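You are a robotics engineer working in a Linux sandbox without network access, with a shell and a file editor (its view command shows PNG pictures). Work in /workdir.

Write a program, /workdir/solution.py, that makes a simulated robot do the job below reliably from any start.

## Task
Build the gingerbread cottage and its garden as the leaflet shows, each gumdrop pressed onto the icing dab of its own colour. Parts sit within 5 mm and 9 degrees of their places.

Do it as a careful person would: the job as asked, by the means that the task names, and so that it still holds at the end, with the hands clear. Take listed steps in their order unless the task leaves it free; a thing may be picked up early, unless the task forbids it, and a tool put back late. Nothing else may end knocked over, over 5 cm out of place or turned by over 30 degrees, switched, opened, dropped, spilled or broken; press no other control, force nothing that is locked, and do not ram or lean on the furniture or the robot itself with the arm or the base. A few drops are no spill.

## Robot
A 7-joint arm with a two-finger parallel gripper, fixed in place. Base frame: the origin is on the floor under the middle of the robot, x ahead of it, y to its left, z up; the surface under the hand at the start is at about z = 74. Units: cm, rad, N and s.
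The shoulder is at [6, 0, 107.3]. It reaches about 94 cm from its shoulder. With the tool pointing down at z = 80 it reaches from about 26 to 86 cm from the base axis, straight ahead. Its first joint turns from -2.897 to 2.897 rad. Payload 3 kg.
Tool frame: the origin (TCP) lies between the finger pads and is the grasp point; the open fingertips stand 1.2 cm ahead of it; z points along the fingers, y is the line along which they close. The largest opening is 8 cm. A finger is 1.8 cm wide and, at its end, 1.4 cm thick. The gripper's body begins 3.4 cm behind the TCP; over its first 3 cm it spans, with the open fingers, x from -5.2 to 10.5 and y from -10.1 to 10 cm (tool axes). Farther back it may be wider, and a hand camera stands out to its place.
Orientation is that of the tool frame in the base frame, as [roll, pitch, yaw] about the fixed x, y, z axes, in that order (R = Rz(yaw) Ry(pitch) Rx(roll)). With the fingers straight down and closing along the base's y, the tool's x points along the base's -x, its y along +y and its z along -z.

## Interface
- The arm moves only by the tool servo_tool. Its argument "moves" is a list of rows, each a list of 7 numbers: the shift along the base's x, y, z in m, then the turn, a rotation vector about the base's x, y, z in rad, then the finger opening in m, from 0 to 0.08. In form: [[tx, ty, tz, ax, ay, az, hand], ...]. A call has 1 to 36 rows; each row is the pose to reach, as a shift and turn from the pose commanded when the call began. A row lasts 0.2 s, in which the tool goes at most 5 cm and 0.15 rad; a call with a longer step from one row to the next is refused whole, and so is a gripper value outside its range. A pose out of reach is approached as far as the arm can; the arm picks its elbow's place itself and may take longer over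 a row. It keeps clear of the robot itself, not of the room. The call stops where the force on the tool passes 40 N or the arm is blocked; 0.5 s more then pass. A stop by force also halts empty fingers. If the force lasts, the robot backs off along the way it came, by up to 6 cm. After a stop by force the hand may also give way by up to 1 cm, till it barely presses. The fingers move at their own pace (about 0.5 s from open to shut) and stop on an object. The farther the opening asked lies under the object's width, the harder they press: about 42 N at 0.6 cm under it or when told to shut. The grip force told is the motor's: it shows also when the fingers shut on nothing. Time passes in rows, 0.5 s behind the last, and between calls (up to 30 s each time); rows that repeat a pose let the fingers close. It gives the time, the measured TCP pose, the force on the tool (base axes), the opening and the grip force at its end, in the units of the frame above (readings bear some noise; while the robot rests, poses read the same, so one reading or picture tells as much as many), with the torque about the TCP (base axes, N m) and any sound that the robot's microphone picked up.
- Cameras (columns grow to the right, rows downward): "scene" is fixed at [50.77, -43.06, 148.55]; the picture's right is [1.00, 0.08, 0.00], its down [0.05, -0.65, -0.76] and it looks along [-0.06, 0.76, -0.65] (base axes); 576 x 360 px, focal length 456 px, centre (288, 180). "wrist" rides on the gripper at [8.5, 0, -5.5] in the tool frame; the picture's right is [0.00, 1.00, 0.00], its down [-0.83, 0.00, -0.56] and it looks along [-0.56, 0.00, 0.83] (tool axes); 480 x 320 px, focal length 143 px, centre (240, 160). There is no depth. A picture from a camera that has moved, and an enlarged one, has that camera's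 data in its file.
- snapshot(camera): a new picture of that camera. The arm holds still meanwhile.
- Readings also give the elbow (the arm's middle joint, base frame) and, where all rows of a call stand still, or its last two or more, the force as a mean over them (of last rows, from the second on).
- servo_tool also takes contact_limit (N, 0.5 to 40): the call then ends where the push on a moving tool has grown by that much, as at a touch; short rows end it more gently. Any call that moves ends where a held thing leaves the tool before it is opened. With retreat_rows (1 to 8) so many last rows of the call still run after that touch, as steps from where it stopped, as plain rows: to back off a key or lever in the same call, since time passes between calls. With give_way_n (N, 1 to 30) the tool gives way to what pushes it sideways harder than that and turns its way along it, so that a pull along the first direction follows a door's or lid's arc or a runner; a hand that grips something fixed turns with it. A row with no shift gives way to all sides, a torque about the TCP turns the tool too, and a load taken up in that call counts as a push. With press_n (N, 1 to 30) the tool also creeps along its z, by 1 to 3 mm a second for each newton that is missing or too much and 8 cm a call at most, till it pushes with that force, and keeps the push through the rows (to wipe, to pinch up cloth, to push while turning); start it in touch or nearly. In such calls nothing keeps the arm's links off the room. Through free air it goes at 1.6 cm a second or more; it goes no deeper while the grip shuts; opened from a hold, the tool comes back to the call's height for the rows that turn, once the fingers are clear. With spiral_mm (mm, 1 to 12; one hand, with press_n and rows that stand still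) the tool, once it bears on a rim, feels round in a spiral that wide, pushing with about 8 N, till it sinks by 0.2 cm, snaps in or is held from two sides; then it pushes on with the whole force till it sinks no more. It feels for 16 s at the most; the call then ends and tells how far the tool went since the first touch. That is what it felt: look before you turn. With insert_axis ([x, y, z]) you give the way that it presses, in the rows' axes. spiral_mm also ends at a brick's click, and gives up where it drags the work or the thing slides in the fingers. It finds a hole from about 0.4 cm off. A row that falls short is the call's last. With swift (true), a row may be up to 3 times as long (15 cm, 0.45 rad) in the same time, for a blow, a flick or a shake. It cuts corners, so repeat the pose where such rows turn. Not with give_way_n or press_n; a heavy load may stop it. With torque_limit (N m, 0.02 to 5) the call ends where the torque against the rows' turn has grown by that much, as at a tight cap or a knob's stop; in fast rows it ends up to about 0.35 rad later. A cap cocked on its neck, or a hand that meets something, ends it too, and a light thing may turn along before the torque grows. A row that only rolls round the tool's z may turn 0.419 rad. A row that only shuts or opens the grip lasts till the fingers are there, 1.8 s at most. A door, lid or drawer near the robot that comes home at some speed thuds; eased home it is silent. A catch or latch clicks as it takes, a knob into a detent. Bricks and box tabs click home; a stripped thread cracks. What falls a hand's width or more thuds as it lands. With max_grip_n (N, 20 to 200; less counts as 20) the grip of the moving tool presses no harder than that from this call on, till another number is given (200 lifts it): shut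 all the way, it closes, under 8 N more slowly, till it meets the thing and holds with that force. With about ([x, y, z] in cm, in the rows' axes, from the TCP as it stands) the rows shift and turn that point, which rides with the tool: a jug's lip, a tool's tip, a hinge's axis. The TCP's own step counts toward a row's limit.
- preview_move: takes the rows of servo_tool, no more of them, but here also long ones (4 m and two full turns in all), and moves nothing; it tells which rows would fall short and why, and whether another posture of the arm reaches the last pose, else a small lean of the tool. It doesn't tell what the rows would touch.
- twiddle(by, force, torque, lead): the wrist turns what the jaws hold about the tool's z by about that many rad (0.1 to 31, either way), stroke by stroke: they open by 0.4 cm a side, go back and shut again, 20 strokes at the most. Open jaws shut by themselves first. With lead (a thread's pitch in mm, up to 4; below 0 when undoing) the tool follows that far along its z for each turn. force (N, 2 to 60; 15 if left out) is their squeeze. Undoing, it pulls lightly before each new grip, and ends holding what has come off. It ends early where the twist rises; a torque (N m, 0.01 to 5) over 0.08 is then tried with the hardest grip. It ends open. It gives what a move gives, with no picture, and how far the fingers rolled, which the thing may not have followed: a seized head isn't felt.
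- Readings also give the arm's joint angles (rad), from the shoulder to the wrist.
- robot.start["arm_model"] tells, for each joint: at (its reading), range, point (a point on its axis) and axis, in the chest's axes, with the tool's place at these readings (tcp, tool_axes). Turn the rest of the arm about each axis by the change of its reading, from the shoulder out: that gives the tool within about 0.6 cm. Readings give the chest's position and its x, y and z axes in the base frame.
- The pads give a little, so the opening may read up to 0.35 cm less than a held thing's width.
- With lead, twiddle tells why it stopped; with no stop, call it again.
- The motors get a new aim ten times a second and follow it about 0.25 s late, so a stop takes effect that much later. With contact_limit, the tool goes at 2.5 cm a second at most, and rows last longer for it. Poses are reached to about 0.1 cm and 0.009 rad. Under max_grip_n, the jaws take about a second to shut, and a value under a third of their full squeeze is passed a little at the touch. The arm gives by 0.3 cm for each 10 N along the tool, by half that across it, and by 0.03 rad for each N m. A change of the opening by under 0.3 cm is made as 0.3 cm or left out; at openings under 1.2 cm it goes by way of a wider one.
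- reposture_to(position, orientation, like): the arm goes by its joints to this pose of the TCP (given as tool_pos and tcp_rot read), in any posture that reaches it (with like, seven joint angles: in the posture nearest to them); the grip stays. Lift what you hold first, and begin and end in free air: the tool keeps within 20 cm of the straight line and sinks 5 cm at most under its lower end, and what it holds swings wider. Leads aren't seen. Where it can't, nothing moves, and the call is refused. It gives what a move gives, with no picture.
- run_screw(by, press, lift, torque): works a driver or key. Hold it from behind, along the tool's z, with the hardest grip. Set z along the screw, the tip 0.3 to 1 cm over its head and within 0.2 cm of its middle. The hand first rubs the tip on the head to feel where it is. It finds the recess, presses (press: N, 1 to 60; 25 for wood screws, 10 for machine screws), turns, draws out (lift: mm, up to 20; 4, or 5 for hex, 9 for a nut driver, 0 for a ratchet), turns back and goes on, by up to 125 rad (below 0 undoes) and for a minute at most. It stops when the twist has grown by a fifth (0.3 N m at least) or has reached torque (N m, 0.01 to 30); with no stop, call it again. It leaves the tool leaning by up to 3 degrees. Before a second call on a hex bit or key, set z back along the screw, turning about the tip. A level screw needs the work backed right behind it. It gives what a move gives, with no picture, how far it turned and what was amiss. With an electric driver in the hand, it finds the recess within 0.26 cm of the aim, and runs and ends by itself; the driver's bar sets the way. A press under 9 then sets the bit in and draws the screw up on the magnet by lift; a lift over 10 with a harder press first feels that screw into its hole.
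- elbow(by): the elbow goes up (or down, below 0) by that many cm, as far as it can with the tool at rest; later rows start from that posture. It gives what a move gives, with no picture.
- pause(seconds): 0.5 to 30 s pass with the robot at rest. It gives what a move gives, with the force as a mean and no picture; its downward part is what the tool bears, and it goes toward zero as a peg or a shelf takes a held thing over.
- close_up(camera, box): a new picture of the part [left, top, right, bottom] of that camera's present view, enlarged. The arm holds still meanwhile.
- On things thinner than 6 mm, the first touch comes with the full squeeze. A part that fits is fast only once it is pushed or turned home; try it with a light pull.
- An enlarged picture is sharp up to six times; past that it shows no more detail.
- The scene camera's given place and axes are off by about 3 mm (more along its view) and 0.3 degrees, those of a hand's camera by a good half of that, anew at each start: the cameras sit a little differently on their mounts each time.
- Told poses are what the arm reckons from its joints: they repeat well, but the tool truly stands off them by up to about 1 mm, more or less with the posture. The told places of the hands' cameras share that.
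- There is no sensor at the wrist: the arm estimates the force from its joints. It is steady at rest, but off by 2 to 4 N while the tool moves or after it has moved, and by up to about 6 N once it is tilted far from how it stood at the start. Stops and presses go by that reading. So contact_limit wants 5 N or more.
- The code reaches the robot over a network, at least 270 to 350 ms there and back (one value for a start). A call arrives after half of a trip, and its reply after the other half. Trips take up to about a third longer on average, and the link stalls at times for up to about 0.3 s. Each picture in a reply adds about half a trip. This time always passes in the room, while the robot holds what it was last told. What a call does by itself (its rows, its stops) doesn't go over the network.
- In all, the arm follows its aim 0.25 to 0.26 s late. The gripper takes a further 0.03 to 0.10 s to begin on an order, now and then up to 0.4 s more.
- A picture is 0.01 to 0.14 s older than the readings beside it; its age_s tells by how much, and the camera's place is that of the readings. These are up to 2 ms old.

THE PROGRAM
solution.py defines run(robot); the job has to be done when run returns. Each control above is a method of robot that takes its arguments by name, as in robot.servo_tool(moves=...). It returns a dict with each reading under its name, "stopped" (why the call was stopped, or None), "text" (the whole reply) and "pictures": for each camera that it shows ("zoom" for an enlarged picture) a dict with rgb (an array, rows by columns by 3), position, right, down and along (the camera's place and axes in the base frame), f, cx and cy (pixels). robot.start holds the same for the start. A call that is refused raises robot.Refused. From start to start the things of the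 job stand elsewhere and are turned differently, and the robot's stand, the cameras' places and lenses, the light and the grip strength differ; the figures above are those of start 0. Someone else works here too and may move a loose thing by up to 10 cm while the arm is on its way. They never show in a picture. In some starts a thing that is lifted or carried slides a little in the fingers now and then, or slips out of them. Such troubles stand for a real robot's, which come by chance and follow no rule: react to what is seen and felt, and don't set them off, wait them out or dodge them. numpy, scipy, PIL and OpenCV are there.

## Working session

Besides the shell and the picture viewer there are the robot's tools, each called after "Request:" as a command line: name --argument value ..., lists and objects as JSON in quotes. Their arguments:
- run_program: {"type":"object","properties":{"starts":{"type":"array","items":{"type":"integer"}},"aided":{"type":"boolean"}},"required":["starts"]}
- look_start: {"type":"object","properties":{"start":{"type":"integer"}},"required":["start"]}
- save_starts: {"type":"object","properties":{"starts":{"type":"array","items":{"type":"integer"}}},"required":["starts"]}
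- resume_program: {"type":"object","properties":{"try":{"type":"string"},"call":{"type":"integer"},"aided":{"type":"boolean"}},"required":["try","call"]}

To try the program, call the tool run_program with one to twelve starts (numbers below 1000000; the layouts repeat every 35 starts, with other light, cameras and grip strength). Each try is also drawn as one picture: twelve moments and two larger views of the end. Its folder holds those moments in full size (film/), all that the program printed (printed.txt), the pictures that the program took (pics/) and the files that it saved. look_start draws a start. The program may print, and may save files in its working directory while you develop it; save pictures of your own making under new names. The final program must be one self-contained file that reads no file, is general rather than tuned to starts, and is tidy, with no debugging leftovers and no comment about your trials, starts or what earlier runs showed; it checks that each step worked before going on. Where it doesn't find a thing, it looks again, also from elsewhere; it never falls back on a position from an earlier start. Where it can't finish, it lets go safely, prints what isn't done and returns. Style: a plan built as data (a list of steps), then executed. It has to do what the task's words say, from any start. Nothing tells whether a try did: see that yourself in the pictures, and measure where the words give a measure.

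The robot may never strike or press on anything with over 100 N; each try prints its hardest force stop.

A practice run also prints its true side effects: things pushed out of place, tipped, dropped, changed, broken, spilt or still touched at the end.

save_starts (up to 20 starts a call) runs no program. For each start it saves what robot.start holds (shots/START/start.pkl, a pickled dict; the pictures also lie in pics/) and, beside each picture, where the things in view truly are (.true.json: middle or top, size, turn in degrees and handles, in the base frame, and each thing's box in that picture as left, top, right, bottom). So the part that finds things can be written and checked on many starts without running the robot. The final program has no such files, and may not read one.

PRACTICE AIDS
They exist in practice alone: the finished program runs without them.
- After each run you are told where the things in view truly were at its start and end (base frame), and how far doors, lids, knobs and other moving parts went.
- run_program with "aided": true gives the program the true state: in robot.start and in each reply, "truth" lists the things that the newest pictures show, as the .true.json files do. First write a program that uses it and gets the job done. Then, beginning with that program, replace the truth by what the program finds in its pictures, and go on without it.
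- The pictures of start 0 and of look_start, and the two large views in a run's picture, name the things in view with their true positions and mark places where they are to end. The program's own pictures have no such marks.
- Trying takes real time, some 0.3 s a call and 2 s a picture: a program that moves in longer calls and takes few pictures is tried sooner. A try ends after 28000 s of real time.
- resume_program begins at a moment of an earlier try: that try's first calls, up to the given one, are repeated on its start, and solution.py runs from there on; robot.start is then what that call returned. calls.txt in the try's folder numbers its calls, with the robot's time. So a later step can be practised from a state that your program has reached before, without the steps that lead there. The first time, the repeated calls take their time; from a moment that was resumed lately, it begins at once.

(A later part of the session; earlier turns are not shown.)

```bash
cd /workdir && cat src/f_build.py
```

```text
# ------------------------------------------------------------------ building

NUDGES = (0, 0, 0.05, -0.05, 0.1, -0.1)
GIVE = 0.03  # cm for each N on the tool


def distance(shape, A, B):
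    """How far the shape's farthest-moved point lies apart between two poses."""
    return np.linalg.norm(apply(A, shape.cloud) - apply(B, shape.cloud), axis=1).max()


def stance(thing):
    """The thing's pose once the fingers have closed on it, which stands a leaning biscuit up."""
    T = thing.T
    return T @ rot(x=-np.arctan2(T[2, 1], T[2, 2])) if thing.on_edge else T


def ways_round(thing):
    turns = GRIPS[thing.name].turns
    return [rot(z=2 * np.pi * k / turns) for k in range(turns)]


def awkwardness(tools, boxes, cloud):
    """What speaks against coming down to these poses of the hand: its lean and all that is near it."""
    tools = [shift(z=7) @ tools[0], shift(z=3) @ tools[0], *tools]
    room = np.min([clearance(T, boxes, cloud) for T in tools], 0)
    fingers, body = room[:8].min(), room[8:].min()
    return lean(tools[-1]) ** 2 + 3 * max(0, 0.5 - fingers) ** 2 + 2 * max(0, 1 - body) ** 2 + 3 * (body < 0.22) + 20 * (body < 0.1)


class Builder(Scene):
    """Carries out the steps of the plan."""

    def __init__(self, robot):
        super().__init__(robot)
        self.draggable = [thing for thing in self.things if thing.name == "small rack"]
        self.gripped = self.origin = None
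        self.misses = 0

    def note(self, *a):
        pass

    def around(self, thing, T):
        """The points of all other things near the pose T."""
        cloud = self.obstacles(thing)
        return cloud[np.linalg.norm((cloud - T[:3, 3])[:, :2], axis=1) < 24]

    def within_reach(self, *tools, rises=(0, 9)):
        return all(self.arm.solve(shift(z=rise) @ T) is not None for T in tools for rise in rises)

    def choose(self, thing, step, failed):
        """The hold, and the ways round of the part and of its place, that suit both taking and placing it best."""
        grip = GRIPS[thing.name]
        boxes, body = hand_boxes(grip.opening), np.c_[thing.shape.low, thing.shape.high].reshape(1, 6)
        starts = [stance(thing) @ turn for turn in ways_round(thing)]
        goals = [self.board.T @ step.goal @ turn for turn in ways_round(thing)]
        ways = [step.way(thing.shape, goal) for goal in goals]
        at_start, at_goal = self.around(thing, starts[0]), self.around(thing, goals[0])
        built = [other for other in self.others(thing) if other.carrier is self.board]
        crowding = [20 * max(0, 0.4 - min([clearance(way.entry, body, other.cloud)[0] for other in built], default=1))
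                    for way in ways]
        prisms = [prism for other in built for prism in other.shape.placed(other.T)]

        def taking(k, G):
            tool = starts[k] @ G
            return awkwardness([tool], boxes, at_start) + sum(abs(tool[:3, 1] @ T[:3, 1]) > 0.9 for T in failed), [tool]

        def placing(k, G):
            entry, corner = ways[k].entry, ways[k].corner
            tools = [T @ G for T in (entry, *ways[k].descent[:2], ways[k].descent[-1])]
            cost = awkwardness(tools, boxes, at_goal) + crowding[k]
            if corner is not None:
                eye, corner = (entry @ G @ MOUNT)[:3, 3], apply(entry, [corner * 1.05])
                cost += 0.6 * any(prism.hides(eye, corner)[0] for prism in prisms + thing.shape.placed(entry))
                cost += 0.3 * (1 - unit(eye - corner[0])[2])
            return cost, tools

        def cheapest(rate, G, limit):
            for (cost, tools), k in sorted(((rate(k, G), k) for k in range(grip.turns)), key=lambda option: option[0][0]):
                if cost < limit and self.within_reach(*tools):
                    return cost, k
            return np.inf, 0

        best = (12.0, None, 0, 0)
        for cost, G in sorted(grip.holds, key=lambda hold: hold[0] + lean(hold[1]) ** 2):
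            if cost + lean(G) ** 2 < best[0]:
                take, start = cheapest(taking, G, best[0] - cost)
                place, goal = cheapest(placing, G, best[0] - cost - take) if take < np.inf else (np.inf, 0)
                if place < np.inf:
                    best = (cost + take + place, G, start, goal)
        cost, G, start, goal = best
        if G is None:
            raise Trouble(f"the {thing.name} can't be reached")
        self.note("choose", thing.name, cost, G[:3, 3], G[2, 0], G[0, 0])
        return G, ways_round(thing)[start], step.goal @ ways_round(thing)[goal]

    def better_places(self, rack):
        """Free places a little way off where the rack's biscuits are easier to get at, the best first."""
        arm, parts = self.arm, [thing for thing in self.others() if thing.carrier is rack]
        view, rest = self.camera.shoot(box_round(rack.T[:3, 3], 17)), self.obstacles(rack, *parts)
        tall, low = cKDTree(rest[rest[:, 2] > TABLE + 6, :2]), cKDTree(rest[rest[:, 2] < TABLE + 3, :2])
        ground = rack.T[:3, 3] + np.mgrid[-16:16:0.5, -16:16:0.5, 0:1].reshape(3, -1).T
        ground = ground[view.shows(ground, self.blockers(rack) + rack.shape.placed(rack.T))]
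        ground = ground[likeness(view.sample(view.project(ground)[None])[0], "table") < 0.1]

        def covered(T):
            return (np.abs(apply(inv(T), ground)[:, :2]) < rack.shape.high[:2] + 0.5).all(1)

        def bother(T):
            places = apply(T, [part.local[:3, 3] for part in parts])
            return sum(max(0, arm.radius(place) - 76) ** 2 + max(0, 13 - tall.query(place[:2])[0]) ** 2 for place in places)

        places = [shift(4.2 * np.cos(way), 4.2 * np.sin(way)) @ rack.T @ rot(z=turn)
                  for way in np.arange(16) * np.pi / 8 for turn in (0, 0.2, -0.2, 0.4, -0.4)]
        return sorted((T for T in places if bother(T) < bother(rack.T) and (covered(T) & ~covered(rack.T)).sum() < 6
                       and low.query(apply(T, rack.shape.cloud)[:, :2])[0].min() > 0.9), key=bother)

    def make_room(self, rack):
        """Drags a rack, just once and not far, by one of its ends."""
        arm, boxes, cloud = self.arm, hand_boxes(8.0), self.obstacles(rack)
        self.draggable.remove(rack)
        grips = [shift(0, y, 2.2) @ hand_down(heading, tilt)
                 for y in (7.2, -7.2) for heading in (np.pi / 2, -np.pi / 2) for tilt in LEANS]
        grips = sorted(grips, key=lambda G: awkwardness([rack.T @ G], boxes, cloud))
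        rest = self.obstacles(rack, *(thing for thing in self.things if thing.carrier is rack))
        for T, G in itertools.product(self.better_places(rack), grips):
            if awkwardness([rack.T @ G], boxes, cloud) + awkwardness([T @ G], boxes, rest) < 3 and self.within_reach(rack.T @ G, T @ G):
                arm.jaws(8.0)
                self.travel(shift(z=4) @ rack.T @ G)
                self.refit(rack, [self.camera.shoot(rack.cloud)], 0.5)
                self.note("drag", (inv(rack.T) @ T)[:3, 3], rotvec(inv(rack.T) @ T), G[:3, 3], lean(G))
                if not arm.move(shift(z=2) @ rack.T @ G, rack.T @ G, step=0.6, contact_limit=8):
                    arm.jaws(7.2)
                    arm.move(T @ G, step=0.4, contact_limit=12)
                    rack.T = arm.aim @ inv(G)
                    arm.jaws(8.0)
                arm.move(shift(z=4) @ arm.aim, step=1.2)
                return

    def take(self, thing, step, failed):
        """Finds the part, grips and lifts it. Returns its place on the board, the way round that suits the grip."""
        arm, grip = self.arm, GRIPS[thing.name]
        overview = self.locate(thing.carrier or thing)
        if thing.carrier and failed:
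            overview = self.examine(thing)
        try:
            G, turn, goal = self.choose(thing, step, failed)
        except Trouble:
            if thing.carrier in self.draggable:
                self.make_room(thing.carrier)
            raise
        thing.T = thing.T @ turn
        if thing.on_edge:
            arm.jaws(0.0)
        arm.jaws(grip.opening)
        self.travel(shift(z=3.5) @ stance(thing) @ G)
        view = self.camera.shoot(thing.cloud)
        if not (self.refit(thing, [view], 0.7, IN_RACK, 0.6) if thing.on_edge
                else self.refit(thing, [view], 0.6) and self.refit(thing, [overview, view], 0.4)):
            raise Trouble(f"the {thing.name} has been moved")
        tool = stance(thing) @ G
        mouth = shift(*(thing.T @ G - tool)[:3, 3]) @ tool
        arm.move(shift(z=3) @ mouth, shift(z=2) @ mouth, step=1.5)
        failed.append(tool)
        if arm.move(mouth, tool, step=0.6, contact_limit=8):
            raise Trouble(f"the fingers met something beside the {thing.name}")
        self.held, self.hold, self.gripped, self.origin = thing, inv(G), inv(G), stance(thing)
        for opening in grip.squeeze:
            arm.jaws(opening)
        self.note("gripped", arm.gap, arm.reply["finger_force"])
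        if not self.has_hold() or abs(arm.gap - grip.width) > 0.05 + 0.05 * grip.width:
            self.let_go()
            raise Trouble(f"the fingers missed the {thing.name}")
        arm.move(shift(z=0.5) @ arm.aim, shift(z=3.5) @ arm.aim, step=1.0)
        self.check_grip()
        return goal

    def has_hold(self):
        return self.arm.grip_force > 0.6

    def check_grip(self):
        if not self.has_hold():
            raise Trouble(f"the {self.held.name} has slipped out of the fingers")

    def let_go(self):
        self.arm.jaws(GRIPS[self.held.name].opening)
        self.held = None
        self.arm.move(shift(z=0.6) @ self.arm.aim, shift(z=4) @ self.arm.aim, step=1.2)

    def sites(self, goal, way):
        """The edges that the held biscuit has to meet: those of its slot, or of each biscuit that it locks into."""
        place, built = cKDTree(apply(goal, self.held.shape.cloud)), [other for other in self.others() if other.carrier is self.board]
        for thing in built if way.corner is None else [self.board]:
            T, colours = inv(self.board.T) @ thing.T, thing.shape.colours
            rows = thing.shape.marks @ T[:3, :3].T
            rows[:, 0] += T[:3, 3]
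            near = (place.query(rows[:, 0])[0] < 1.9) & (colours != "foil")
            if near.any():
                yield Shape(self.board.shape.prisms[:1], [(colour, rows[near & (colours == colour)]) for colour in set(colours[near])])

    def sight(self, goal, way, afresh=False):
        """Measures the board and the part in the fingers together. Returns whether the board is where it was thought to be.

        A biscuit has to meet narrow openings, so for it the edges round those have the last word.
        """
        self.check_grip()
        thing, board, seen = self.held, self.board, True
        cloud, centre = apply(self.arm.aim @ self.hold, thing.shape.cloud), (board.T @ goal)[:3, 3]
        views = [self.camera.shoot(np.r_[cloud, box_round(centre, 9 if afresh or not thing.on_edge else 3)])]
        if way.corner is not None and not afresh:
            views.append(self.camera.shoot(box_round(apply(board.T @ goal, way.corner + UP), 2)))
        if afresh or not thing.on_edge:
            seen = self.refit(board, views, 0.7 if afresh else 0.25, [0.3, 0.3, 0.03, 0.001, 0.001, 0.008])
        if seen and thing.on_edge:
            at = shift(*goal[:3, 3])
            fits = [adjust(views, site, lambda x, _: board.T @ at @ pose(x[:3], x[3] * UP) @ inv(at),
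                           [0.1, 0.1, 0.02, 0.002], 0.35, self.blockers(board), blur=0.1) for site in self.sites(goal, way)]
            self.note("site", *(value for pair in fits for value in pair))
            numbers = np.mean([numbers for numbers, share in fits if share > 0.5] or np.zeros((1, 4)), 0)
            board.T = board.T @ at @ pose(numbers[:3], numbers[3] * UP) @ inv(at)
        blockers, slid = self.blockers(thing), 0.0
        if way.corner is None:
            slid = slide(views[0], thing.shape, self.gripped, blockers)
            slack = [0.08, 0.02, 0.08, 0.004, 0.006 if thing.on_edge else 0.03, 0.004, 0.01]
        else:
            slack = [0.02, 0.02, 0.02, 0.004, 0.006, 0.004, 0.05 + 0.3 * np.sin(lean(self.arm.aim))]

        def hold(x):
            return pose(x[:3], x[3:6]) @ shift(z=slid) @ self.gripped @ shift(x[6])

        numbers, share = adjust(views, thing.shape, lambda x, view: view.tool @ hold(x), slack, 0.35, blockers)
        self.hold = hold(numbers)
        self.note("slid" if slid else "sight", seen, slid, share, numbers[:3], numbers[3:])
        return seen

    def reach_for(self, T):
        """The tool's pose that brings the held part to the pose T on the board."""
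        return self.board.T @ T @ inv(self.hold)

    def hover(self, goal, way):
        """Carries the part to above its place, higher than all that is built, and makes sure of the board."""
        tallest = max(other.cloud[:, 2].max() for other in self.others() if self.board in (other, other.carrier))
        rise = max(3, tallest + 1.5 - apply(self.board.T @ way.entry, self.held.shape.cloud)[:, 2].min())
        for _ in range(2):
            self.travel(self.reach_for(shift(z=rise) @ way.entry))
            if self.sight(goal, way, afresh=True):
                return
            self.locate(self.board)

    def peek(self, goal, way):
        """If the cottage hides the slot from the camera, draws the hand back for a look at it."""
        middle, entry = apply(self.board.T @ goal, [1.1 * UP]), self.reach_for(way.entry)
        away = unit((entry - entry @ MOUNT)[:3, 3] * (1 - UP))
        prisms = [prism for other in self.others() if other.carrier is self.board for prism in other.shape.placed(other.T)]
        for back in (0, 7, 9):
            tool = shift(*back * away + 1.5 * UP) @ entry
            if not any(prism.hides((tool @ MOUNT)[:3, 3], middle)[0] for prism in prisms):
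                if back and self.within_reach(tool):
                    self.travel(tool)
                    self.sight(goal, way)
                return

    def line_up(self, goal, way):
        """Brings the held part to the start of its way in."""
        for _ in range(3):
            tool = self.reach_for(way.entry)
            self.arm.move(shift(z=0.6) @ tool, step=1.5)
            self.arm.move(tool, step=0.3)
            self.sight(goal, way)
            T = inv(self.board.T) @ self.arm.aim @ self.hold
            self.note("entry", (inv(way.entry) @ T)[:3, 3], distance(self.held.shape, T, way.entry))
            if distance(self.held.shape, T, way.entry) < 0.2:
                return

    def sink(self, depth):
        """Takes note that the part hangs lower in the fingers by depth."""
        tool = self.arm.aim
        self.hold = self.gripped = inv(tool) @ shift(z=-depth) @ tool @ self.gripped

    def gauge(self, goal, way):
        """Stands the held biscuit on the icing beside its slot, which either shows or undoes a slide in the fingers."""
        arm, cloud = self.arm, self.around(self.held, self.board.T @ goal)
        self.hold = self.gripped
        tool = max((self.reach_for(goal @ shift(0, side, way.depth)) for side in (1.1, -1.1)),
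                   key=lambda T: clearance(T, hand_boxes(arm.gap), cloud).min())
        arm.move(shift(z=2.2) @ tool, step=1.5)
        arm.move(shift(z=1.1) @ tool, step=0.4)
        stop = arm.move(tool, tool, step=0.2, contact_limit=8)
        self.note("gauge", stop and "STOP", arm.tool[2, 3] - tool[2, 3], arm.force)
        self.sink(max(0, arm.tool[2, 3] - tool[2, 3] - 0.04))
        arm.move(shift(z=0.5) @ arm.aim, step=0.25)
        self.sight(goal, way)

    def seat(self, goal, way):
        """Lowers the held part into its place; a hand that ends too high has met something on the way."""
        arm = self.arm
        free, start, tools = arm.force[2], arm.aim, [self.reach_for(T) for T in way.descent for _ in range(2)]
        stop = arm.move(*tools, step=0.4, contact_limit=9)
        self.check_grip()
        short = arm.tool[2, 3] - tools[-1][2, 3] + GIVE * max(0, arm.force[2] - free)
        self.note("stage", stop and "STOP", short, arm.force[2] - free, (inv(tools[-1]) @ arm.tool)[:3, 3])
        if short > way.play:
            self.misses += 1
            self.sink(min(0, arm.tool[2, 3] - self.reach_for(shift(z=way.depth) @ goal)[2, 3]))
            arm.move(shift(z=max(0, start[2, 3] - arm.aim[2, 3])) @ arm.aim, step=0.6)
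            raise Trouble(f"the {self.held.name} doesn't go into its place")

    def inspect(self, thing, goal):
        """Makes sure that the part that has been let go sits in its place."""
        thing.carrier, thing.local = self.board, goal
        self.examine(thing)
        error = inv(goal) @ thing.local
        off, turned = np.linalg.norm(apply(error, thing.shape.middle) - thing.shape.middle), np.linalg.norm(rotvec(error))
        self.note("inspect", off, turned)
        if off > 0.38 or turned > 0.12:
            raise Trouble(f"the {thing.name} doesn't sit in its place")

    def press(self, thing):
        """Pushes on the gumdrop's top with the shut fingers, a little harder each time, until it snaps fast."""
        arm, top = self.arm, shift(*apply(thing.T, thing.shape.high[2] * UP))
        boxes, cloud, heading = hand_boxes(0.0), self.around(thing, top), arm.stance(arm.aim)[2]
        options = [(0.02 * abs(turn), top @ hand_down(heading + turn, tilt) @ shift(-0.58 * np.sign(tilt), 0, -1.2))
                   for turn in np.arange(-12, 12) * np.pi / 12 for tilt in LEANS]
        options.sort(key=lambda option: option[0] + awkwardness([shift(z=-0.2) @ option[1]], boxes, cloud))
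        tool = next((T for _, T in options if self.within_reach(T)), None)
        if tool is None:
            raise Trouble(f"the {thing.name} can't be reached")
        arm.jaws(0.0)
        self.travel(shift(z=1.5) @ tool)
        arm.move(shift(z=0.3) @ tool, step=0.6)
        for depth in np.arange(0.3, 2.0, 0.15):
            arm.move(shift(z=-depth) @ tool, shift(z=-depth) @ tool, step=0.15)
            self.note("press", lean(tool), depth, arm.force, arm.tool[2, 3] - tool[2, 3])
            if "snap" in arm.heard or arm.force[2] > 34 or arm.tool[2, 3] < tool[2, 3] - 0.7:
                break
        arm.move(shift(z=0.5) @ tool, shift(z=4) @ tool, step=1.2)
        if "snap" not in arm.heard:
            raise Trouble(f"the {thing.name} doesn't snap on")

    def recover(self):
        """Frees the hand after trouble; a part that it still holds goes back to where it came from."""
        arm, thing = self.arm, self.held
        arm.move(shift(z=2) @ arm.aim, step=1.0)
        if thing and self.has_hold():
            tool = self.origin @ inv(self.hold)
            self.travel(shift(z=3) @ tool)
            self.camera.shoot(apply(self.origin, thing.shape.cloud))
            arm.move(shift(z=1.6) @ tool, step=0.5)
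            arm.move(shift(z=0.15) @ tool, step=0.3, contact_limit=8)
        if thing:
            if not thing.carrier:
                thing.T = shift(*(arm.aim[:3, 3] - thing.T[:3, 3])[:2]) @ thing.T
            self.let_go()

    def withdraw(self):
        """Lifts the hand well clear of everything."""
        arm = self.arm
        try:
            if self.held:
                self.recover()
            self.travel(shift(*arm.polar(arm.azimuth(arm.aim[:3, 3]), 50, TABLE + 34)) @ hand_down(arm.stance(arm.aim)[2]))
        except (Trouble, arm.robot.Refused) as trouble:
            print(f"The hand couldn't withdraw: {trouble}.")

    def do(self, step):
        """Carries out one step, starting it afresh after trouble."""
        thing = next(thing for thing in self.things if thing.name == step.part and not thing.placed)
        failed, self.misses, self.arm.heard = [], 0, ""
        for attempts_left in range(5, -1, -1):
            try:
                goal = self.take(thing, step, failed)
                way = step.way(thing.shape, goal @ shift(y=NUDGES[self.misses]))
                self.hover(goal, way)
                if way.corner is not None:
                    self.peek(goal, way)
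                    self.gauge(goal, way)
                self.line_up(goal, way)
                self.seat(goal, way)
                self.let_go()
                self.inspect(thing, goal)
                if way.press and "snap" not in self.arm.heard:
                    self.press(thing)
                if "crash" in self.arm.heard:
                    raise Trouble("something broke")
                thing.placed, thing.local = True, goal
                return
            except Trouble as trouble:
                self.note("trouble", trouble)
                self.recover()
                if "crash" in self.arm.heard:
                    raise Trouble("something broke") from trouble
                if not attempts_left:
                    raise


def run(robot):
    builder, to_do = Builder(robot), list(PLAN)
    try:
        builder.survey()
        while to_do:
            builder.do(to_do[0])
            to_do.pop(0)
    except (Trouble, robot.Refused) as trouble:
        print(f"Stopped because {trouble}. Not done: {', '.join(step.part for step in to_do)}.")
    builder.withdraw()
```

```bash
cd /workdir && cat src/b_shapes.py src/c_view.py
```

```text
# ------------------------------------------------------------------ shapes

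class Prism:
    """An outline in the x-y plane of `frame`, drawn out along its z from low to high."""

    def __init__(self, colour, outline, low, high, frame=np.eye(4)):
        outline = np.array(outline, float)
        ahead = np.roll(outline, -1, 0)
        if (outline[:, 0] * ahead[:, 1] - outline[:, 1] * ahead[:, 0]).sum() < 0:
            outline = outline[::-1]
        self.colour, self.outline, self.low, self.high, self.frame = colour, outline, low, high, frame
        self.sides = np.roll(outline, -1, 0) - outline
        self.rings = apply(frame, [[[x, y, z] for x, y in outline] for z in (low, high)])

    def placed(self, T):
        return Prism(self.colour, self.outline, self.low, self.high, T @ self.frame)

    def edges(self, pitch):
        """Points along the edges, each with the edge's direction and its two faces' normals."""
        normals = unit(np.c_[self.sides[:, 1], -self.sides[:, 0], np.zeros(len(self.sides))]) @ self.frame[:3, :3].T
        axis, rows = self.frame[:3, 2], []
        for k, normal in enumerate(normals):
            (a, b), (c, d) = self.rings[:, k], self.rings[:, (k + 1) % len(normals)]
            for start, end, other in ((a, c, -axis), (b, d, axis), (a, b, normals[k - 1])):
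                length = np.linalg.norm(end - start)
                if length > 0.22:
                    count = max(1, round(length / pitch))
                    for share in (np.arange(count) + 1) / (count + 1):
                        rows.append([start + share * (end - start), (end - start) / length, normal, other])
        return np.reshape(rows, (-1, 4, 3))

    def cloud(self, pitch=0.7):
        """Points over both ends and the edges, for clearances."""
        low, high = self.outline.min(0), self.outline.max(0)
        grid = np.mgrid[low[0] + 0.2:high[0]:1.5 * pitch, low[1] + 0.2:high[1]:1.5 * pitch].reshape(2, -1).T
        grid = grid[self.contains(grid)]
        ends = [apply(self.frame, np.c_[grid, np.full(len(grid), z)]) for z in (self.low, self.high)]
        return np.concatenate([*self.rings, self.edges(pitch)[:, 0], *ends])

    def crossings(self, a, b):
        way, to = (b - a)[:, None], self.outline[None] - a[:, None]
        det = way[..., 0] * self.sides[:, 1] - way[..., 1] * self.sides[:, 0] + 1e-12
        t = (to[..., 0] * self.sides[:, 1] - to[..., 1] * self.sides[:, 0]) / det
        s = (to[..., 0] * way[..., 1] - to[..., 1] * way[..., 0]) / det
        return ((t >= 0) & (t < 1) & (s >= 0) & (s < 1)).sum(1)

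    def contains(self, points):
        return self.crossings(points, points + [313.7, 171.3]) % 2 == 1

    def hides(self, eye, points):
        """Which of the points can't be seen from eye because of this prism."""
        back = inv(self.frame)
        eye, way = apply(back, eye), apply(back, points) - apply(back, eye)
        ends = (np.array([[self.low], [self.high]]) - eye[2]) / (way[:, 2] + 1e-12)
        near, far = np.maximum(ends.min(0), 0), np.minimum(ends.max(0), 1)
        a, b = (eye[:2] + way[:, :2] * np.clip(t, 0, 1)[:, None] for t in (near, far))
        return (near < far) & ((self.crossings(a, b) > 0) | self.contains(a))


class Shape:
    """Prisms, the first one lowest, and marks: points on edges that show in a picture."""

    def __init__(self, prisms, marks=None, pitch=0.3):
        self.prisms = prisms
        marks = marks or [(prism.colour, prism.edges(pitch)) for prism in prisms]
        self.marks = np.concatenate([rows for _, rows in marks])
        self.colours = np.concatenate([[colour] * len(rows) for colour, rows in marks])
        self.cloud = np.concatenate([prism.cloud() for prism in prisms])
        self.low, self.high = self.cloud.min(0), self.cloud.max(0)
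        self.middle = (self.low + self.high) / 2

    def placed(self, T):
        return [prism.placed(T) for prism in self.prisms]


def rectangle(x0, x1, y0, y1):
    return [(x0, y0), (x1, y0), (x1, y1), (x0, y1)]


def block(colour, x0, x1, y0, y1, z0, z1):
    return Prism(colour, rectangle(x0, x1, y0, y1), z0, z1)


def circle(radius, x=0.0, y=0.0, count=16):
    angles = np.arange(count) * 2 * np.pi / count
    return np.c_[x + radius * np.cos(angles), y + radius * np.sin(angles)]


def plate(colour, half):
    """An upright biscuit, given by the right half of its outline, with its foot's middle at the origin."""
    outline = half + [(-x, z) for x, z in half[::-1] if x]
    return Shape([Prism(colour, outline, -0.3, 0.3, rot(x=np.pi / 2))], pitch=0.2)


def notch(x, mouth, floor):
    lip = mouth + np.sign(floor - mouth) * 0.28
    return [(x - 0.53, mouth), (x - 0.34, lip), (x - 0.34, floor), (x + 0.34, floor), (x + 0.34, lip), (x + 0.53, mouth)]


def gumdrop(colour):
    """A stack of discs; its marks lie on the smooth skin, with normals a little to either side."""
    profile = np.array([(1.02, 0), (1.01, 0.4), (1.0, 0.8), (0.98, 1.25), (0.88, 1.54), (0.7, 1.78), (0.37, 1.92), (0, 1.95)])
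    discs = [Prism(colour, circle(r1), z0, z1) for (_, z0), (r1, z1) in zip(profile[:-2], profile[1:])]
    rows = []
    for k, (radius, z) in enumerate(profile[:-1]):
        below = np.array([0, -1.0]) if k == 0 else unit((profile[k] - profile[k - 1])[::-1] * [1, -1])
        above = unit((profile[k + 1] - profile[k])[::-1] * [1, -1])
        for angle in np.arange(32) * np.pi / 16:
            turn, side = rot(z=angle)[:3, :3], np.pi / 32
            rows.append(np.array([[radius, 0, z], [0, 1, 0], [below[0], 0, below[1]], [above[0], 0, above[1]]]) @ turn.T)
            middle, along = (profile[k] + profile[k + 1]) / 2, unit(profile[k + 1] - profile[k])
            rows.append(np.array([[middle[0], 0, middle[1]], [along[0], 0, along[1]],
                                  [above[0], -side, above[1]], [above[0], side, above[1]]]) @ turn.T)
    return Shape(discs, [(colour, np.array(rows))])


def rim(prism, pitch, side):
    """Marks round the prism's top that count as an outline from anywhere above; side is -1 round a hole."""
    rows = prism.edges(pitch)
    rows = rows[rows[:, 3, 2] > 0.5]
    rows[:, 2] = 0.01 * side * rows[:, 2] - UP
    return rows


def board():
    """The cake board, with the middle of its iced top at the origin."""
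    slots = [block("dark", x - a, x + a, y - b, y + b, -0.01, 0) for x, y, a, b in SLOTS]
    dabs = [Prism(colour, circle(1.21, x, y, 24), 0, 0.2) for colour, (x, y) in DABS.items()]
    marks = [("white", rim(slot, 0.3, -1)) for slot in slots] + [(dab.colour, dab.edges(0.4)) for dab in dabs]
    marks.append(("foil", rim(block("foil", -14.48, 14.48, -11.98, 11.98, -1.21, -1.2), 1.2, 1)))
    return Shape([block("white", -14, 14, -11.5, 11.5, -2, -0.01)] + slots + dabs, marks)


SLOTS = [(-8.7, 3.5, 0.33, 6.46), (-0.3, 3.5, 0.33, 6.46), (-6.1, -3.4, 0.33, 1.26),
         (9.0, 5.5, 1.46, 0.33), (-10.0, -9.5, 3.06, 0.33), (1.2, -9.5, 3.06, 0.33)]
DABS = {"red": (2.5, -5.2), "yellow": (7.0, -3.0), "green": (7.5, -8.0), "purple": (11.6, -5.2)}
GABLE = notch(4.2, 0, 3.1) + [(5.8, 0), (5.8, 2.8), (6.67, 3.35), (7.78, 4.62), (7.22, 5.1), (6.56, 4.48), (0.2, 9.8)]
BOUGHS = [(1.4, 1.2), (3.2, 1.2), (1.8, 3.4), (2.6, 3.4), (1.35, 5.4), (1.9, 5.4)]
SHAPES = {
    "board": board(),
    "wall": plate("biscuit", [(6.4, 0), (6.4, 6.9)] + notch(4.8, 6.9, 3.9)[::-1]),
    "window gable": plate("biscuit", GABLE),
    "doorway gable": plate("biscuit", [(0, 4.3), (0.92, 3.92), (1.3, 3.0), (1.3, 0)] + GABLE),
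    "door": plate("red", [(1.2, 0), (1.2, 3.9), (1.11, 4.36), (0.85, 4.75), (0.46, 5.01), (0, 5.1)]),
    "forked tree": plate("fir", [(1.4, 0)] + [(x, z + 1) for x, z in BOUGHS] + [(0.95, 8)] + notch(0, 8, 4.4)[:2:-1]),
    "pointed tree": plate("fir", notch(0, 0, 3.6)[3:] + [(1.4, 0)] + BOUGHS + [(0, 8.6)]),
    "fence": plate("biscuit", [(3, 0), (3, 3.4), (2.25, 4.2), (1.5, 3.4), (0.75, 4.2), (0, 3.4)]),
    "roof": Shape([block("biscuit", -4.15, 4.15, -6.4, 6.4, 0, 0.6)]
                  + [block("pink", -0.83, 0.83, y - 0.83, y + 0.83, 0.6, 2.0) for y in (-4, 0, 4)]),
    "wafer": Shape([Prism("wafer", circle(0.7), -6, 6, shift(z=0.7) @ rot(y=np.pi / 2))]),
    "big rack": Shape([block("dark", -6.45, 6.45, -8.0, 8.0, 0, 2.0)]),
    "small rack": Shape([block("dark", -3.7, 3.7, -8.9, 8.9, 0, 2.0)]),
    "leaflet": Shape([Prism("paper", rectangle(-21, 21, 0, 29.7), -0.3, 0, rot(x=1.09))], pitch=1.0),
    **{colour + " gumdrop": gumdrop(colour) for colour in DABS},
}
RACKS = {
    "big rack": [("wall", -5.7), ("wall", -1.9), ("window gable", 1.9), ("doorway gable", 5.7)],
    "small rack": [("forked tree", -7.2), ("pointed tree", -3.6), ("door", 0), ("fence", 3.6), ("fence", 7.2)],
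}


def hand_boxes(gap):
    """The hand as boxes (x0, x1, y0, y1, z0, z1) in the tool's frame: fingers first."""
    finger = [(0.9, 0, 1.4, -0.7, 1.2), (1.0, 0.7, 1.8, -1.3, -0.7), (1.0, 1.0, 2.2, -1.9, -1.3), (1.1, 1.1, 2.6, -3.4, -1.9)]
    boxes = [(-x, x, *sorted((side * (gap / 2 + a), side * (gap / 2 + b))), z0, z1)
             for x, a, b, z0, z1 in finger for side in (-1, 1)]
    return np.array(boxes + [(-2.0, 2.0, -10.1, 10.1, -6.0, -3.4), (-3.0, 3.0, -10.3, 10.3, -11, -6.0),
                             (-5.3, -2.0, -2.5, 2.5, -7.0, -3.4), (6.8, 10.7, -1.6, 1.6, -9.5, -4.6),
                             (2.0, 7.0, -1.0, 1.0, -9.5, -6.5), (-6.0, 6.0, -6.0, 6.0, -28, -10.5)])


def pads(gap):
    """The two dark finger pads in the tool's frame."""
    outline = [(-0.9, -0.6), (0.9, -0.6), (0.9, 0.88), (0.58, 1.2), (-0.58, 1.2), (-0.9, 0.88)]
    return Shape([Prism("dark", outline, low, low + 0.95, rot(x=np.pi / 2)) for low in (gap / 2, -gap / 2 - 0.95)], pitch=0.15)


# ------------------------------------------------------------------ pictures

# log(red / green), log(blue / green), their spread, least and most brightness, all against the board's white
COLOURS = {
    "table": (0.07, -0.34, 0.06, 0.3, 2), "tray": (-0.42, 0.24, 0.2, 0.2, 2), "white": (0, 0, 0.06, 0.55, 2),
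    "paper": (0.02, -0.09, 0.06, 0.45, 2), "dark": (-0.09, 0.05, 0.14, 0, 0.38), "biscuit": (0.48, -0.47, 0.11, 0.12, 2),
    "pink": (0.45, 0.19, 0.11, 0.3, 2), "wafer": (0.24, -0.5, 0.06, 0.3, 2), "fir": (-0.5, -0.48, 0.15, 0.08, 2),
    "red": (1.1, 0.0, 0.25, 0.2, 2), "yellow": (0.18, -1.25, 0.25, 0.3, 2), "green": (-0.75, -0.64, 0.2, 0.2, 2),
    "purple": (0.53, 0.68, 0.2, 0.15, 2), "foil": (0, 0.04, 0.06, 0.3, 2),
}
MOUNT = shift(8.5, 0, -5.56) @ rot(y=-0.597) @ rot(z=np.pi / 2)


def strangeness(rgb, colour):
    """How many spreads the white-balanced pixels lie from the colour."""
    red, blue, spread, least, most = COLOURS[colour]
    logs = np.log(rgb + 0.01)
    bright = rgb.max(-1)
    hue = np.hypot(logs[..., 0] - logs[..., 1] - red, (logs[..., 2] - logs[..., 1] - blue) / 1.3) / spread
    return np.hypot(hue, np.maximum(np.maximum(least - bright, bright - most), 0) / 0.06)


def likeness(rgb, colour):
    return 1 / (1 + (strangeness(rgb, colour) / 1.7) ** 4)


class View:
    """One picture of the wrist camera, white-balanced, with the camera's corrected pose."""

    def __init__(self, picture, white, amend, gap):
        self.told = shift(*picture["position"])
        axes = np.array([picture[key] for key in ("right", "down", "along")]).T
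        self.told[:3, :3] = Rotation.from_matrix(axes).as_matrix()
        self.f, self.centre = picture["f"], np.array([picture["cx"], picture["cy"]]) - 0.5
        self.rgb = (np.asarray(picture["rgb"]) / white).astype(np.float32)
        self.T = self.told @ amend
        self.tool = self.told @ inv(MOUNT)
        boxes = hand_boxes(gap)[:9] + [-0.15, 0.15, -0.05, 0.05, -0.1, 0.15]
        self.hand = [block("white", *box).placed(self.tool) for box in boxes]

    @property
    def eye(self):
        return self.T[:3, 3]

    def project(self, points):
        local = apply(inv(self.T), points)
        return self.centre + self.f * local[..., :2] / np.maximum(local[..., 2:], 0.05)

    def sample(self, pixels):
        pixels = pixels.astype(np.float32)
        return cv2.remap(self.rgb, pixels[..., 0], pixels[..., 1], cv2.INTER_LINEAR, borderValue=(1, 0, 1))

    def shows(self, points, blockers=(), border=5):
        pixels = self.project(points)
        seen = ((pixels > border) & (pixels < np.array(self.rgb.shape[1::-1]) - border)).all(1)
        for prism in [*blockers, *self.hand]:
            seen[seen] = ~prism.hides(self.eye, points[seen])
        return seen

    def top_view(self, centre, half, scale):
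        """The level plane through centre as this picture shows it: rows along y, columns along x."""
        steps = (np.arange(2 * half + 1) - half) / scale
        return self.sample(self.project(centre + np.dstack([*np.meshgrid(steps, steps), np.zeros((len(steps),) * 2)])))


def stencil(prisms, eye, centre, half, scale):
    """Which prism, counted from 1, the top view round centre would show at each pixel."""
    labels = np.zeros((2 * half + 1,) * 2, np.uint8)
    floor = prisms[0].rings[..., 2].max()
    for label, prism in enumerate(prisms, 1):
        rings = prism.rings.copy()
        if label > 1:
            rings[..., 2] = np.maximum(rings[..., 2], floor)
        flat = eye + (rings - eye) * ((centre[2] - eye[2]) / np.minimum(rings[..., 2:] - eye[2], -1))
        low, high = np.round(((flat - centre)[..., :2] * scale + half) * 16).astype(np.int32)
        for polygon in (low, high, *np.stack([low, high, np.roll(high, -1, 0), np.roll(low, -1, 0)], 1)):
            cv2.fillPoly(labels, [polygon], label, shift=4)
    return labels


def match(view, prisms, near, radius, yaws, scale, taken):
    """The best score, and its pose, of the prisms' coloured silhouette over places round near and the yaws."""
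    corners = np.concatenate([prism.rings.reshape(-1, 3) for prism in prisms])
    centre = near + UP * prisms[0].rings[..., 2].max()
    slant = np.linalg.norm((view.eye - near)[:2]) / (view.eye[2] - near[2])
    size = 1.25 * np.linalg.norm(corners[:, :2], axis=1).max() + np.ptp(corners[:, 2]) * min(slant, 1.5) + 1.5
    half, span = int(size * scale), int(np.ceil(radius * scale))
    top = view.top_view(centre, half + span, scale)
    colours = np.array([""] + [prism.colour for prism in prisms])
    maps = {colour: likeness(top, colour) for colour in set(colours[1:])}
    ground = np.maximum(likeness(top, "table"), likeness(top, "tray")) - maps[colours[1]]
    steps = (np.arange(2 * span + 1) - span) / scale
    places = near[:2] + np.dstack(np.meshgrid(steps, steps))
    barred = np.zeros(places.shape[:2], bool)
    for T, extent in taken:
        barred |= (np.abs((places - T[:2, 3]) @ rot(z=yaw_of(T))[:2, :2]) < extent).all(2)
    best = (-1.0, shift(*near))
    for yaw in yaws:
        labels = stencil([prism.placed(shift(*near) @ rot(z=yaw)) for prism in prisms], view.eye, centre, half, scale)
        away = cv2.distanceTransform((labels == 0).astype(np.uint8), cv2.DIST_L2, 3)
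        ring = ((away > 0) & (away <= max(0.7 * scale, 2))).astype(np.float32)
        masks = {colour: (colours[labels] == colour).astype(np.float32) for colour in maps}
        weights = {colour: mask.sum() ** 0.3 for colour, mask in masks.items() if mask.any()}
        body = sum(cv2.matchTemplate(maps[colour], masks[colour] * (weight / masks[colour].sum()), cv2.TM_CCORR)
                   for colour, weight in weights.items()) / sum(weights.values())
        scores = body * (1 + cv2.matchTemplate(ground, ring / ring.sum(), cv2.TM_CCORR)) / 2
        scores[barred] = -1
        where = np.unravel_index(scores.argmax(), scores.shape)
        if scores[where] > best[0]:
            best = (float(scores[where]), shift(*places[where], near[2]) @ rot(z=yaw))
    return best


def search(view, prisms, near, radius, yaws, scale, taken=()):
    """Looks for a thing that stands within radius of near, but not in the `taken` rectangles (pose, half size)."""
    score, T = match(view, prisms, near, radius, yaws, scale, taken)
    if np.linalg.norm(T[:3, 3] - near) > 3:
        score, T = match(view, prisms, T[:3, 3], 4, yaws, scale, taken)
    fine = yaw_of(T) + np.arange(-3, 4) * 0.035 if len(yaws) > 1 else yaws
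    return match(view, prisms, T[:3, 3], 1.2, fine, 2 * scale, taken)


def trace(view, shape, T, reach, blockers):
    """For the marks in view: their points, their normals in the picture and up to three edges found along those."""
    points, along, first, second = (shape.marks @ T[:3, :3].T).transpose(1, 0, 2)
    points = points + T[:3, 3]
    sight = unit(view.eye - points)
    facing = np.sort([(first * sight).sum(1), (second * sight).sum(1)], 0)
    outline = facing[0] <= 0
    crease = (facing[0] > 0.2) & ((first * second).sum(1) < 0.6)
    keep = (facing[1] > 0) & (outline | crease) & (np.abs((along * sight).sum(1)) < 0.995)
    outward = unit(first + second)
    keep[keep] = view.shows((points + 0.1 * outward + 0.05 * sight)[keep], [*shape.placed(T), *blockers])
    for prism in blockers:
        alike = keep & outline & (shape.colours == prism.colour)
        if alike.any():
            keep[alike] = ~prism.hides(view.eye, (points + 0.06 * outward - 25 * sight)[alike])
    if not keep.any():
        return None
    points, along, outward, outline, colours = (a[keep] for a in (points, along, outward, outline, shape.colours))
    pixels = view.project(points)
    tangent = unit(view.project(points + 0.01 * along) - pixels)
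    normal = tangent[:, ::-1] * [1, -1]
    normal *= np.sign(((view.project(points + 0.01 * outward) - pixels) * normal).sum(1))[:, None]
    zoom = view.f / apply(inv(view.T), points)[:, 2]
    limit = np.clip(reach * zoom, 2.0, 45)
    steps = np.arange(-np.ceil(limit.max()) - 4, np.ceil(limit.max()) + 4.1, 0.5)
    lines = pixels[:, None] + steps[:, None] * normal[:, None]
    profile = sum(view.sample(lines + side * tangent[:, None]) for side in (-1.2, 0, 1.2)) / 3
    smooth = ndimage.gaussian_filter1d(profile, 1.5, axis=1)
    slope = np.linalg.norm(ndimage.gaussian_filter1d(profile, 1.8, axis=1, order=1), axis=2)
    strange = np.zeros_like(slope)
    for colour in set(colours):
        strange[colours == colour] = strangeness(smooth[colours == colour], colour)
    light = smooth.mean(2)
    inside, outside = np.roll(strange, 5, 1), np.roll(strange, -5, 1)
    drop = np.where((colours == "white")[:, None], (np.roll(light, 4, 1) - np.roll(light, -4, 1)) * 25, outside - inside)
    suits = np.where(outline[:, None], np.clip(drop / 2, 0, 1), 0.5 * (outside < 2.2)) * (inside < 2.6)
    peak = (slope > np.roll(slope, 1, 1)) & (slope >= np.roll(slope, -1, 1)) & (np.abs(steps) <= limit[:, None])
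    merit = peak * suits * np.clip(slope / 0.03 - 0.2, 0, 1) ** 0.5 * (1 + np.minimum(slope, 0.1) * 5) / 1.5
    rows, picks = np.arange(len(points))[:, None], np.clip(np.argsort(-merit, 1)[:, :3], 1, len(steps) - 2)
    a, b, c = (slope[rows, picks + k] for k in (-1, 0, 1))
    offsets = steps[picks] + 0.5 * np.clip(0.5 * (a - c) / (a - 2 * b + c - 1e-9), -1, 1)
    return dict(points=shape.marks[keep, 0], normal=normal, zoom=zoom, noise=np.hypot(0.35, 0.015 * zoom), outline=outline,
                merit=merit[rows, picks], found=(pixels * normal).sum(1)[:, None] + offsets)


def misfit(view, sighting, T, tolerance, swell=0.0):
    """Each mark's distance from the likeliest edge, in units of its noise, and the weight that it earns."""
    noise = sighting["noise"][:, None]
    expected = (view.project(apply(T, sighting["points"])) * sighting["normal"]).sum(1)[:, None]
    gaps = expected + swell * noise * sighting["outline"][:, None] - sighting["found"]
    weights = sighting["merit"] / (1 + (gaps / np.hypot(1.5 * noise, tolerance * sighting["zoom"][:, None])) ** 2) ** 2
    rows, picks = np.arange(len(gaps)), weights.argmax(1)
    return (gaps / noise)[rows, picks], weights[rows, picks]


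def adjust(views, shape, place, slack, reach, blockers=(), blur=1.0):
    """Fits numbers, expected within slack of zero, so that the shape's edges meet those in the pictures.

    place(numbers, view) gives the shape's pose for a view. Blur may swell the outline a little in each picture.
    Returns the numbers and the share of the outline that was found.
    """
    count = len(slack)
    slack = np.r_[slack, np.full(len(views), blur)]
    numbers = np.zeros(len(slack))
    for scope in (reach, reach / 2, min(reach / 4, 0.1)):
        sightings = [(k, view, trace(view, shape, place(numbers[:count], view), scope, blockers))
                     for k, view in enumerate(views, count)]
        sightings = [entry for entry in sightings if entry[2]]
        for tolerance in scope * np.array([0.8, 0.5, 0.3, 0.15, 0.1]):
            normal, pull = np.eye(len(slack)), -numbers / slack
            for k, view, sighting in sightings:
                gaps, weights = misfit(view, sighting, place(numbers[:count], view), tolerance, numbers[k])
                tries = numbers[:count] + 1e-3 * np.r_[np.zeros((1, count)), np.diag(slack[:count])]
                pixels = np.array([view.project(apply(place(row, view), sighting["points"])) for row in tries])
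                slopes = np.zeros((len(gaps), len(slack)))
                slopes[:, :count] = (((pixels[1:] - pixels[0]) * sighting["normal"]).sum(2) * 1e3 / sighting["noise"]).T
                slopes[:, k] = sighting["outline"] * blur
                weights = weights * min(1, 40 / len(gaps)) / (1 + (tolerance / 0.06) ** 2)
                normal += slopes.T @ (slopes * weights[:, None])
                pull -= slopes.T @ (gaps * weights)
            numbers = numbers + slack * np.linalg.solve(normal, pull)
    hits = []
    for k, view, sighting in sightings:
        gaps, weights = misfit(view, sighting, place(numbers[:count], view), 0.03, numbers[k])
        hits += list(((np.abs(gaps) < 3.5) & (weights > 0.01))[sighting["outline"]])
    return numbers[:count], sum(hits) / max(len(hits), 12)


def fit(views, shape, T, slack, reach, blockers=()):
    """The shape's pose near T; slack is how far it may be shifted along and turned about its own axes."""
    numbers, share = adjust(views, shape, lambda x, view: T @ pose(x[:3], x[3:]), slack, reach, blockers)
    return T @ pose(numbers[:3], numbers[3:]), share


def slide(view, shape, hold, blockers):
    """How far a held part has slid out along the fingers, going by the ends of its outline."""
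    slides = np.arange(-0.1, 1.0, 0.025)
    sighting = trace(view, shape, view.tool @ shift(z=0.35) @ hold, 0.7, blockers)
    if sighting is None:
        return 0.0
    expected = np.array([(view.project(apply(view.tool @ shift(z=z) @ hold, sighting["points"])) * sighting["normal"]).sum(1)
                         for z in slides])
    rate = np.abs(expected[-1] - expected[0]) / np.ptp(slides) + 1e-6
    gaps = (expected[..., None] - sighting["found"]) / rate[:, None]
    votes = (sighting["merit"] / (1 + (gaps / 0.08) ** 2) ** 2).max(2)
    scores = votes[:, sighting["outline"] & (rate > 0.3 * sighting["zoom"])].sum(1)
    return slides[scores.argmax()] if scores.max() > scores[np.abs(slides) < 0.13].max() + 0.9 else 0.0


class Camera:
    """The wrist camera. Every picture also tells the arm where its commanded pose really lies."""

    def __init__(self, arm):
        self.arm = arm
        self.white = np.array([200.0, 200.0, 195.0])
        self.amend = np.eye(4)
        self.lens = View(arm.robot.start["pictures"]["wrist"], self.white, self.amend, arm.gap)

    def shoot(self, points):
        """A picture that is enlarged to just hold the points."""
        size = np.array(self.lens.rgb.shape[1::-1], float)
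        self.lens.T = self.arm.aim @ MOUNT
        pixels = np.clip(self.lens.project(points), 0, size)
        half = size * np.clip(1.12 * (np.ptp(pixels, axis=0) / size).max(), 1 / 6, 1) / 2
        middle = np.clip((pixels.min(0) + pixels.max(0)) / 2, half, size - half)
        reply = self.arm.robot.close_up(camera="wrist", box=[float(v) for v in (*middle - half, *middle + half)])
        view = View(reply["pictures"]["zoom"], self.white, self.amend, self.arm.gap)
        self.arm.rebase(view.tool)
        return view

    def balance(self, view, whites):
        """Takes these colours of the picture as white, in it and from now on."""
        tint = np.median(whites, 0)
        view.rgb /= tint
        self.white = self.white * tint

    def calibrate(self):
        """Finds how the camera sits on its mount from where it sees the finger pads."""
        gap = self.arm.jaws(3.0)
        view = self.shoot(apply(self.arm.aim, 1.2 * pads(gap).cloud))
        view.hand = view.hand[2:]
        numbers, share = adjust([view], pads(gap), lambda x, _: view.told @ inv(pose(x[:3], x[3:])) @ inv(MOUNT),
                                [0.15] * 3 + [0.002] * 3, 0.4)
        if share > 0.5:
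            self.amend = pose(numbers[:3], numbers[3:])
        return share > 0.5
```

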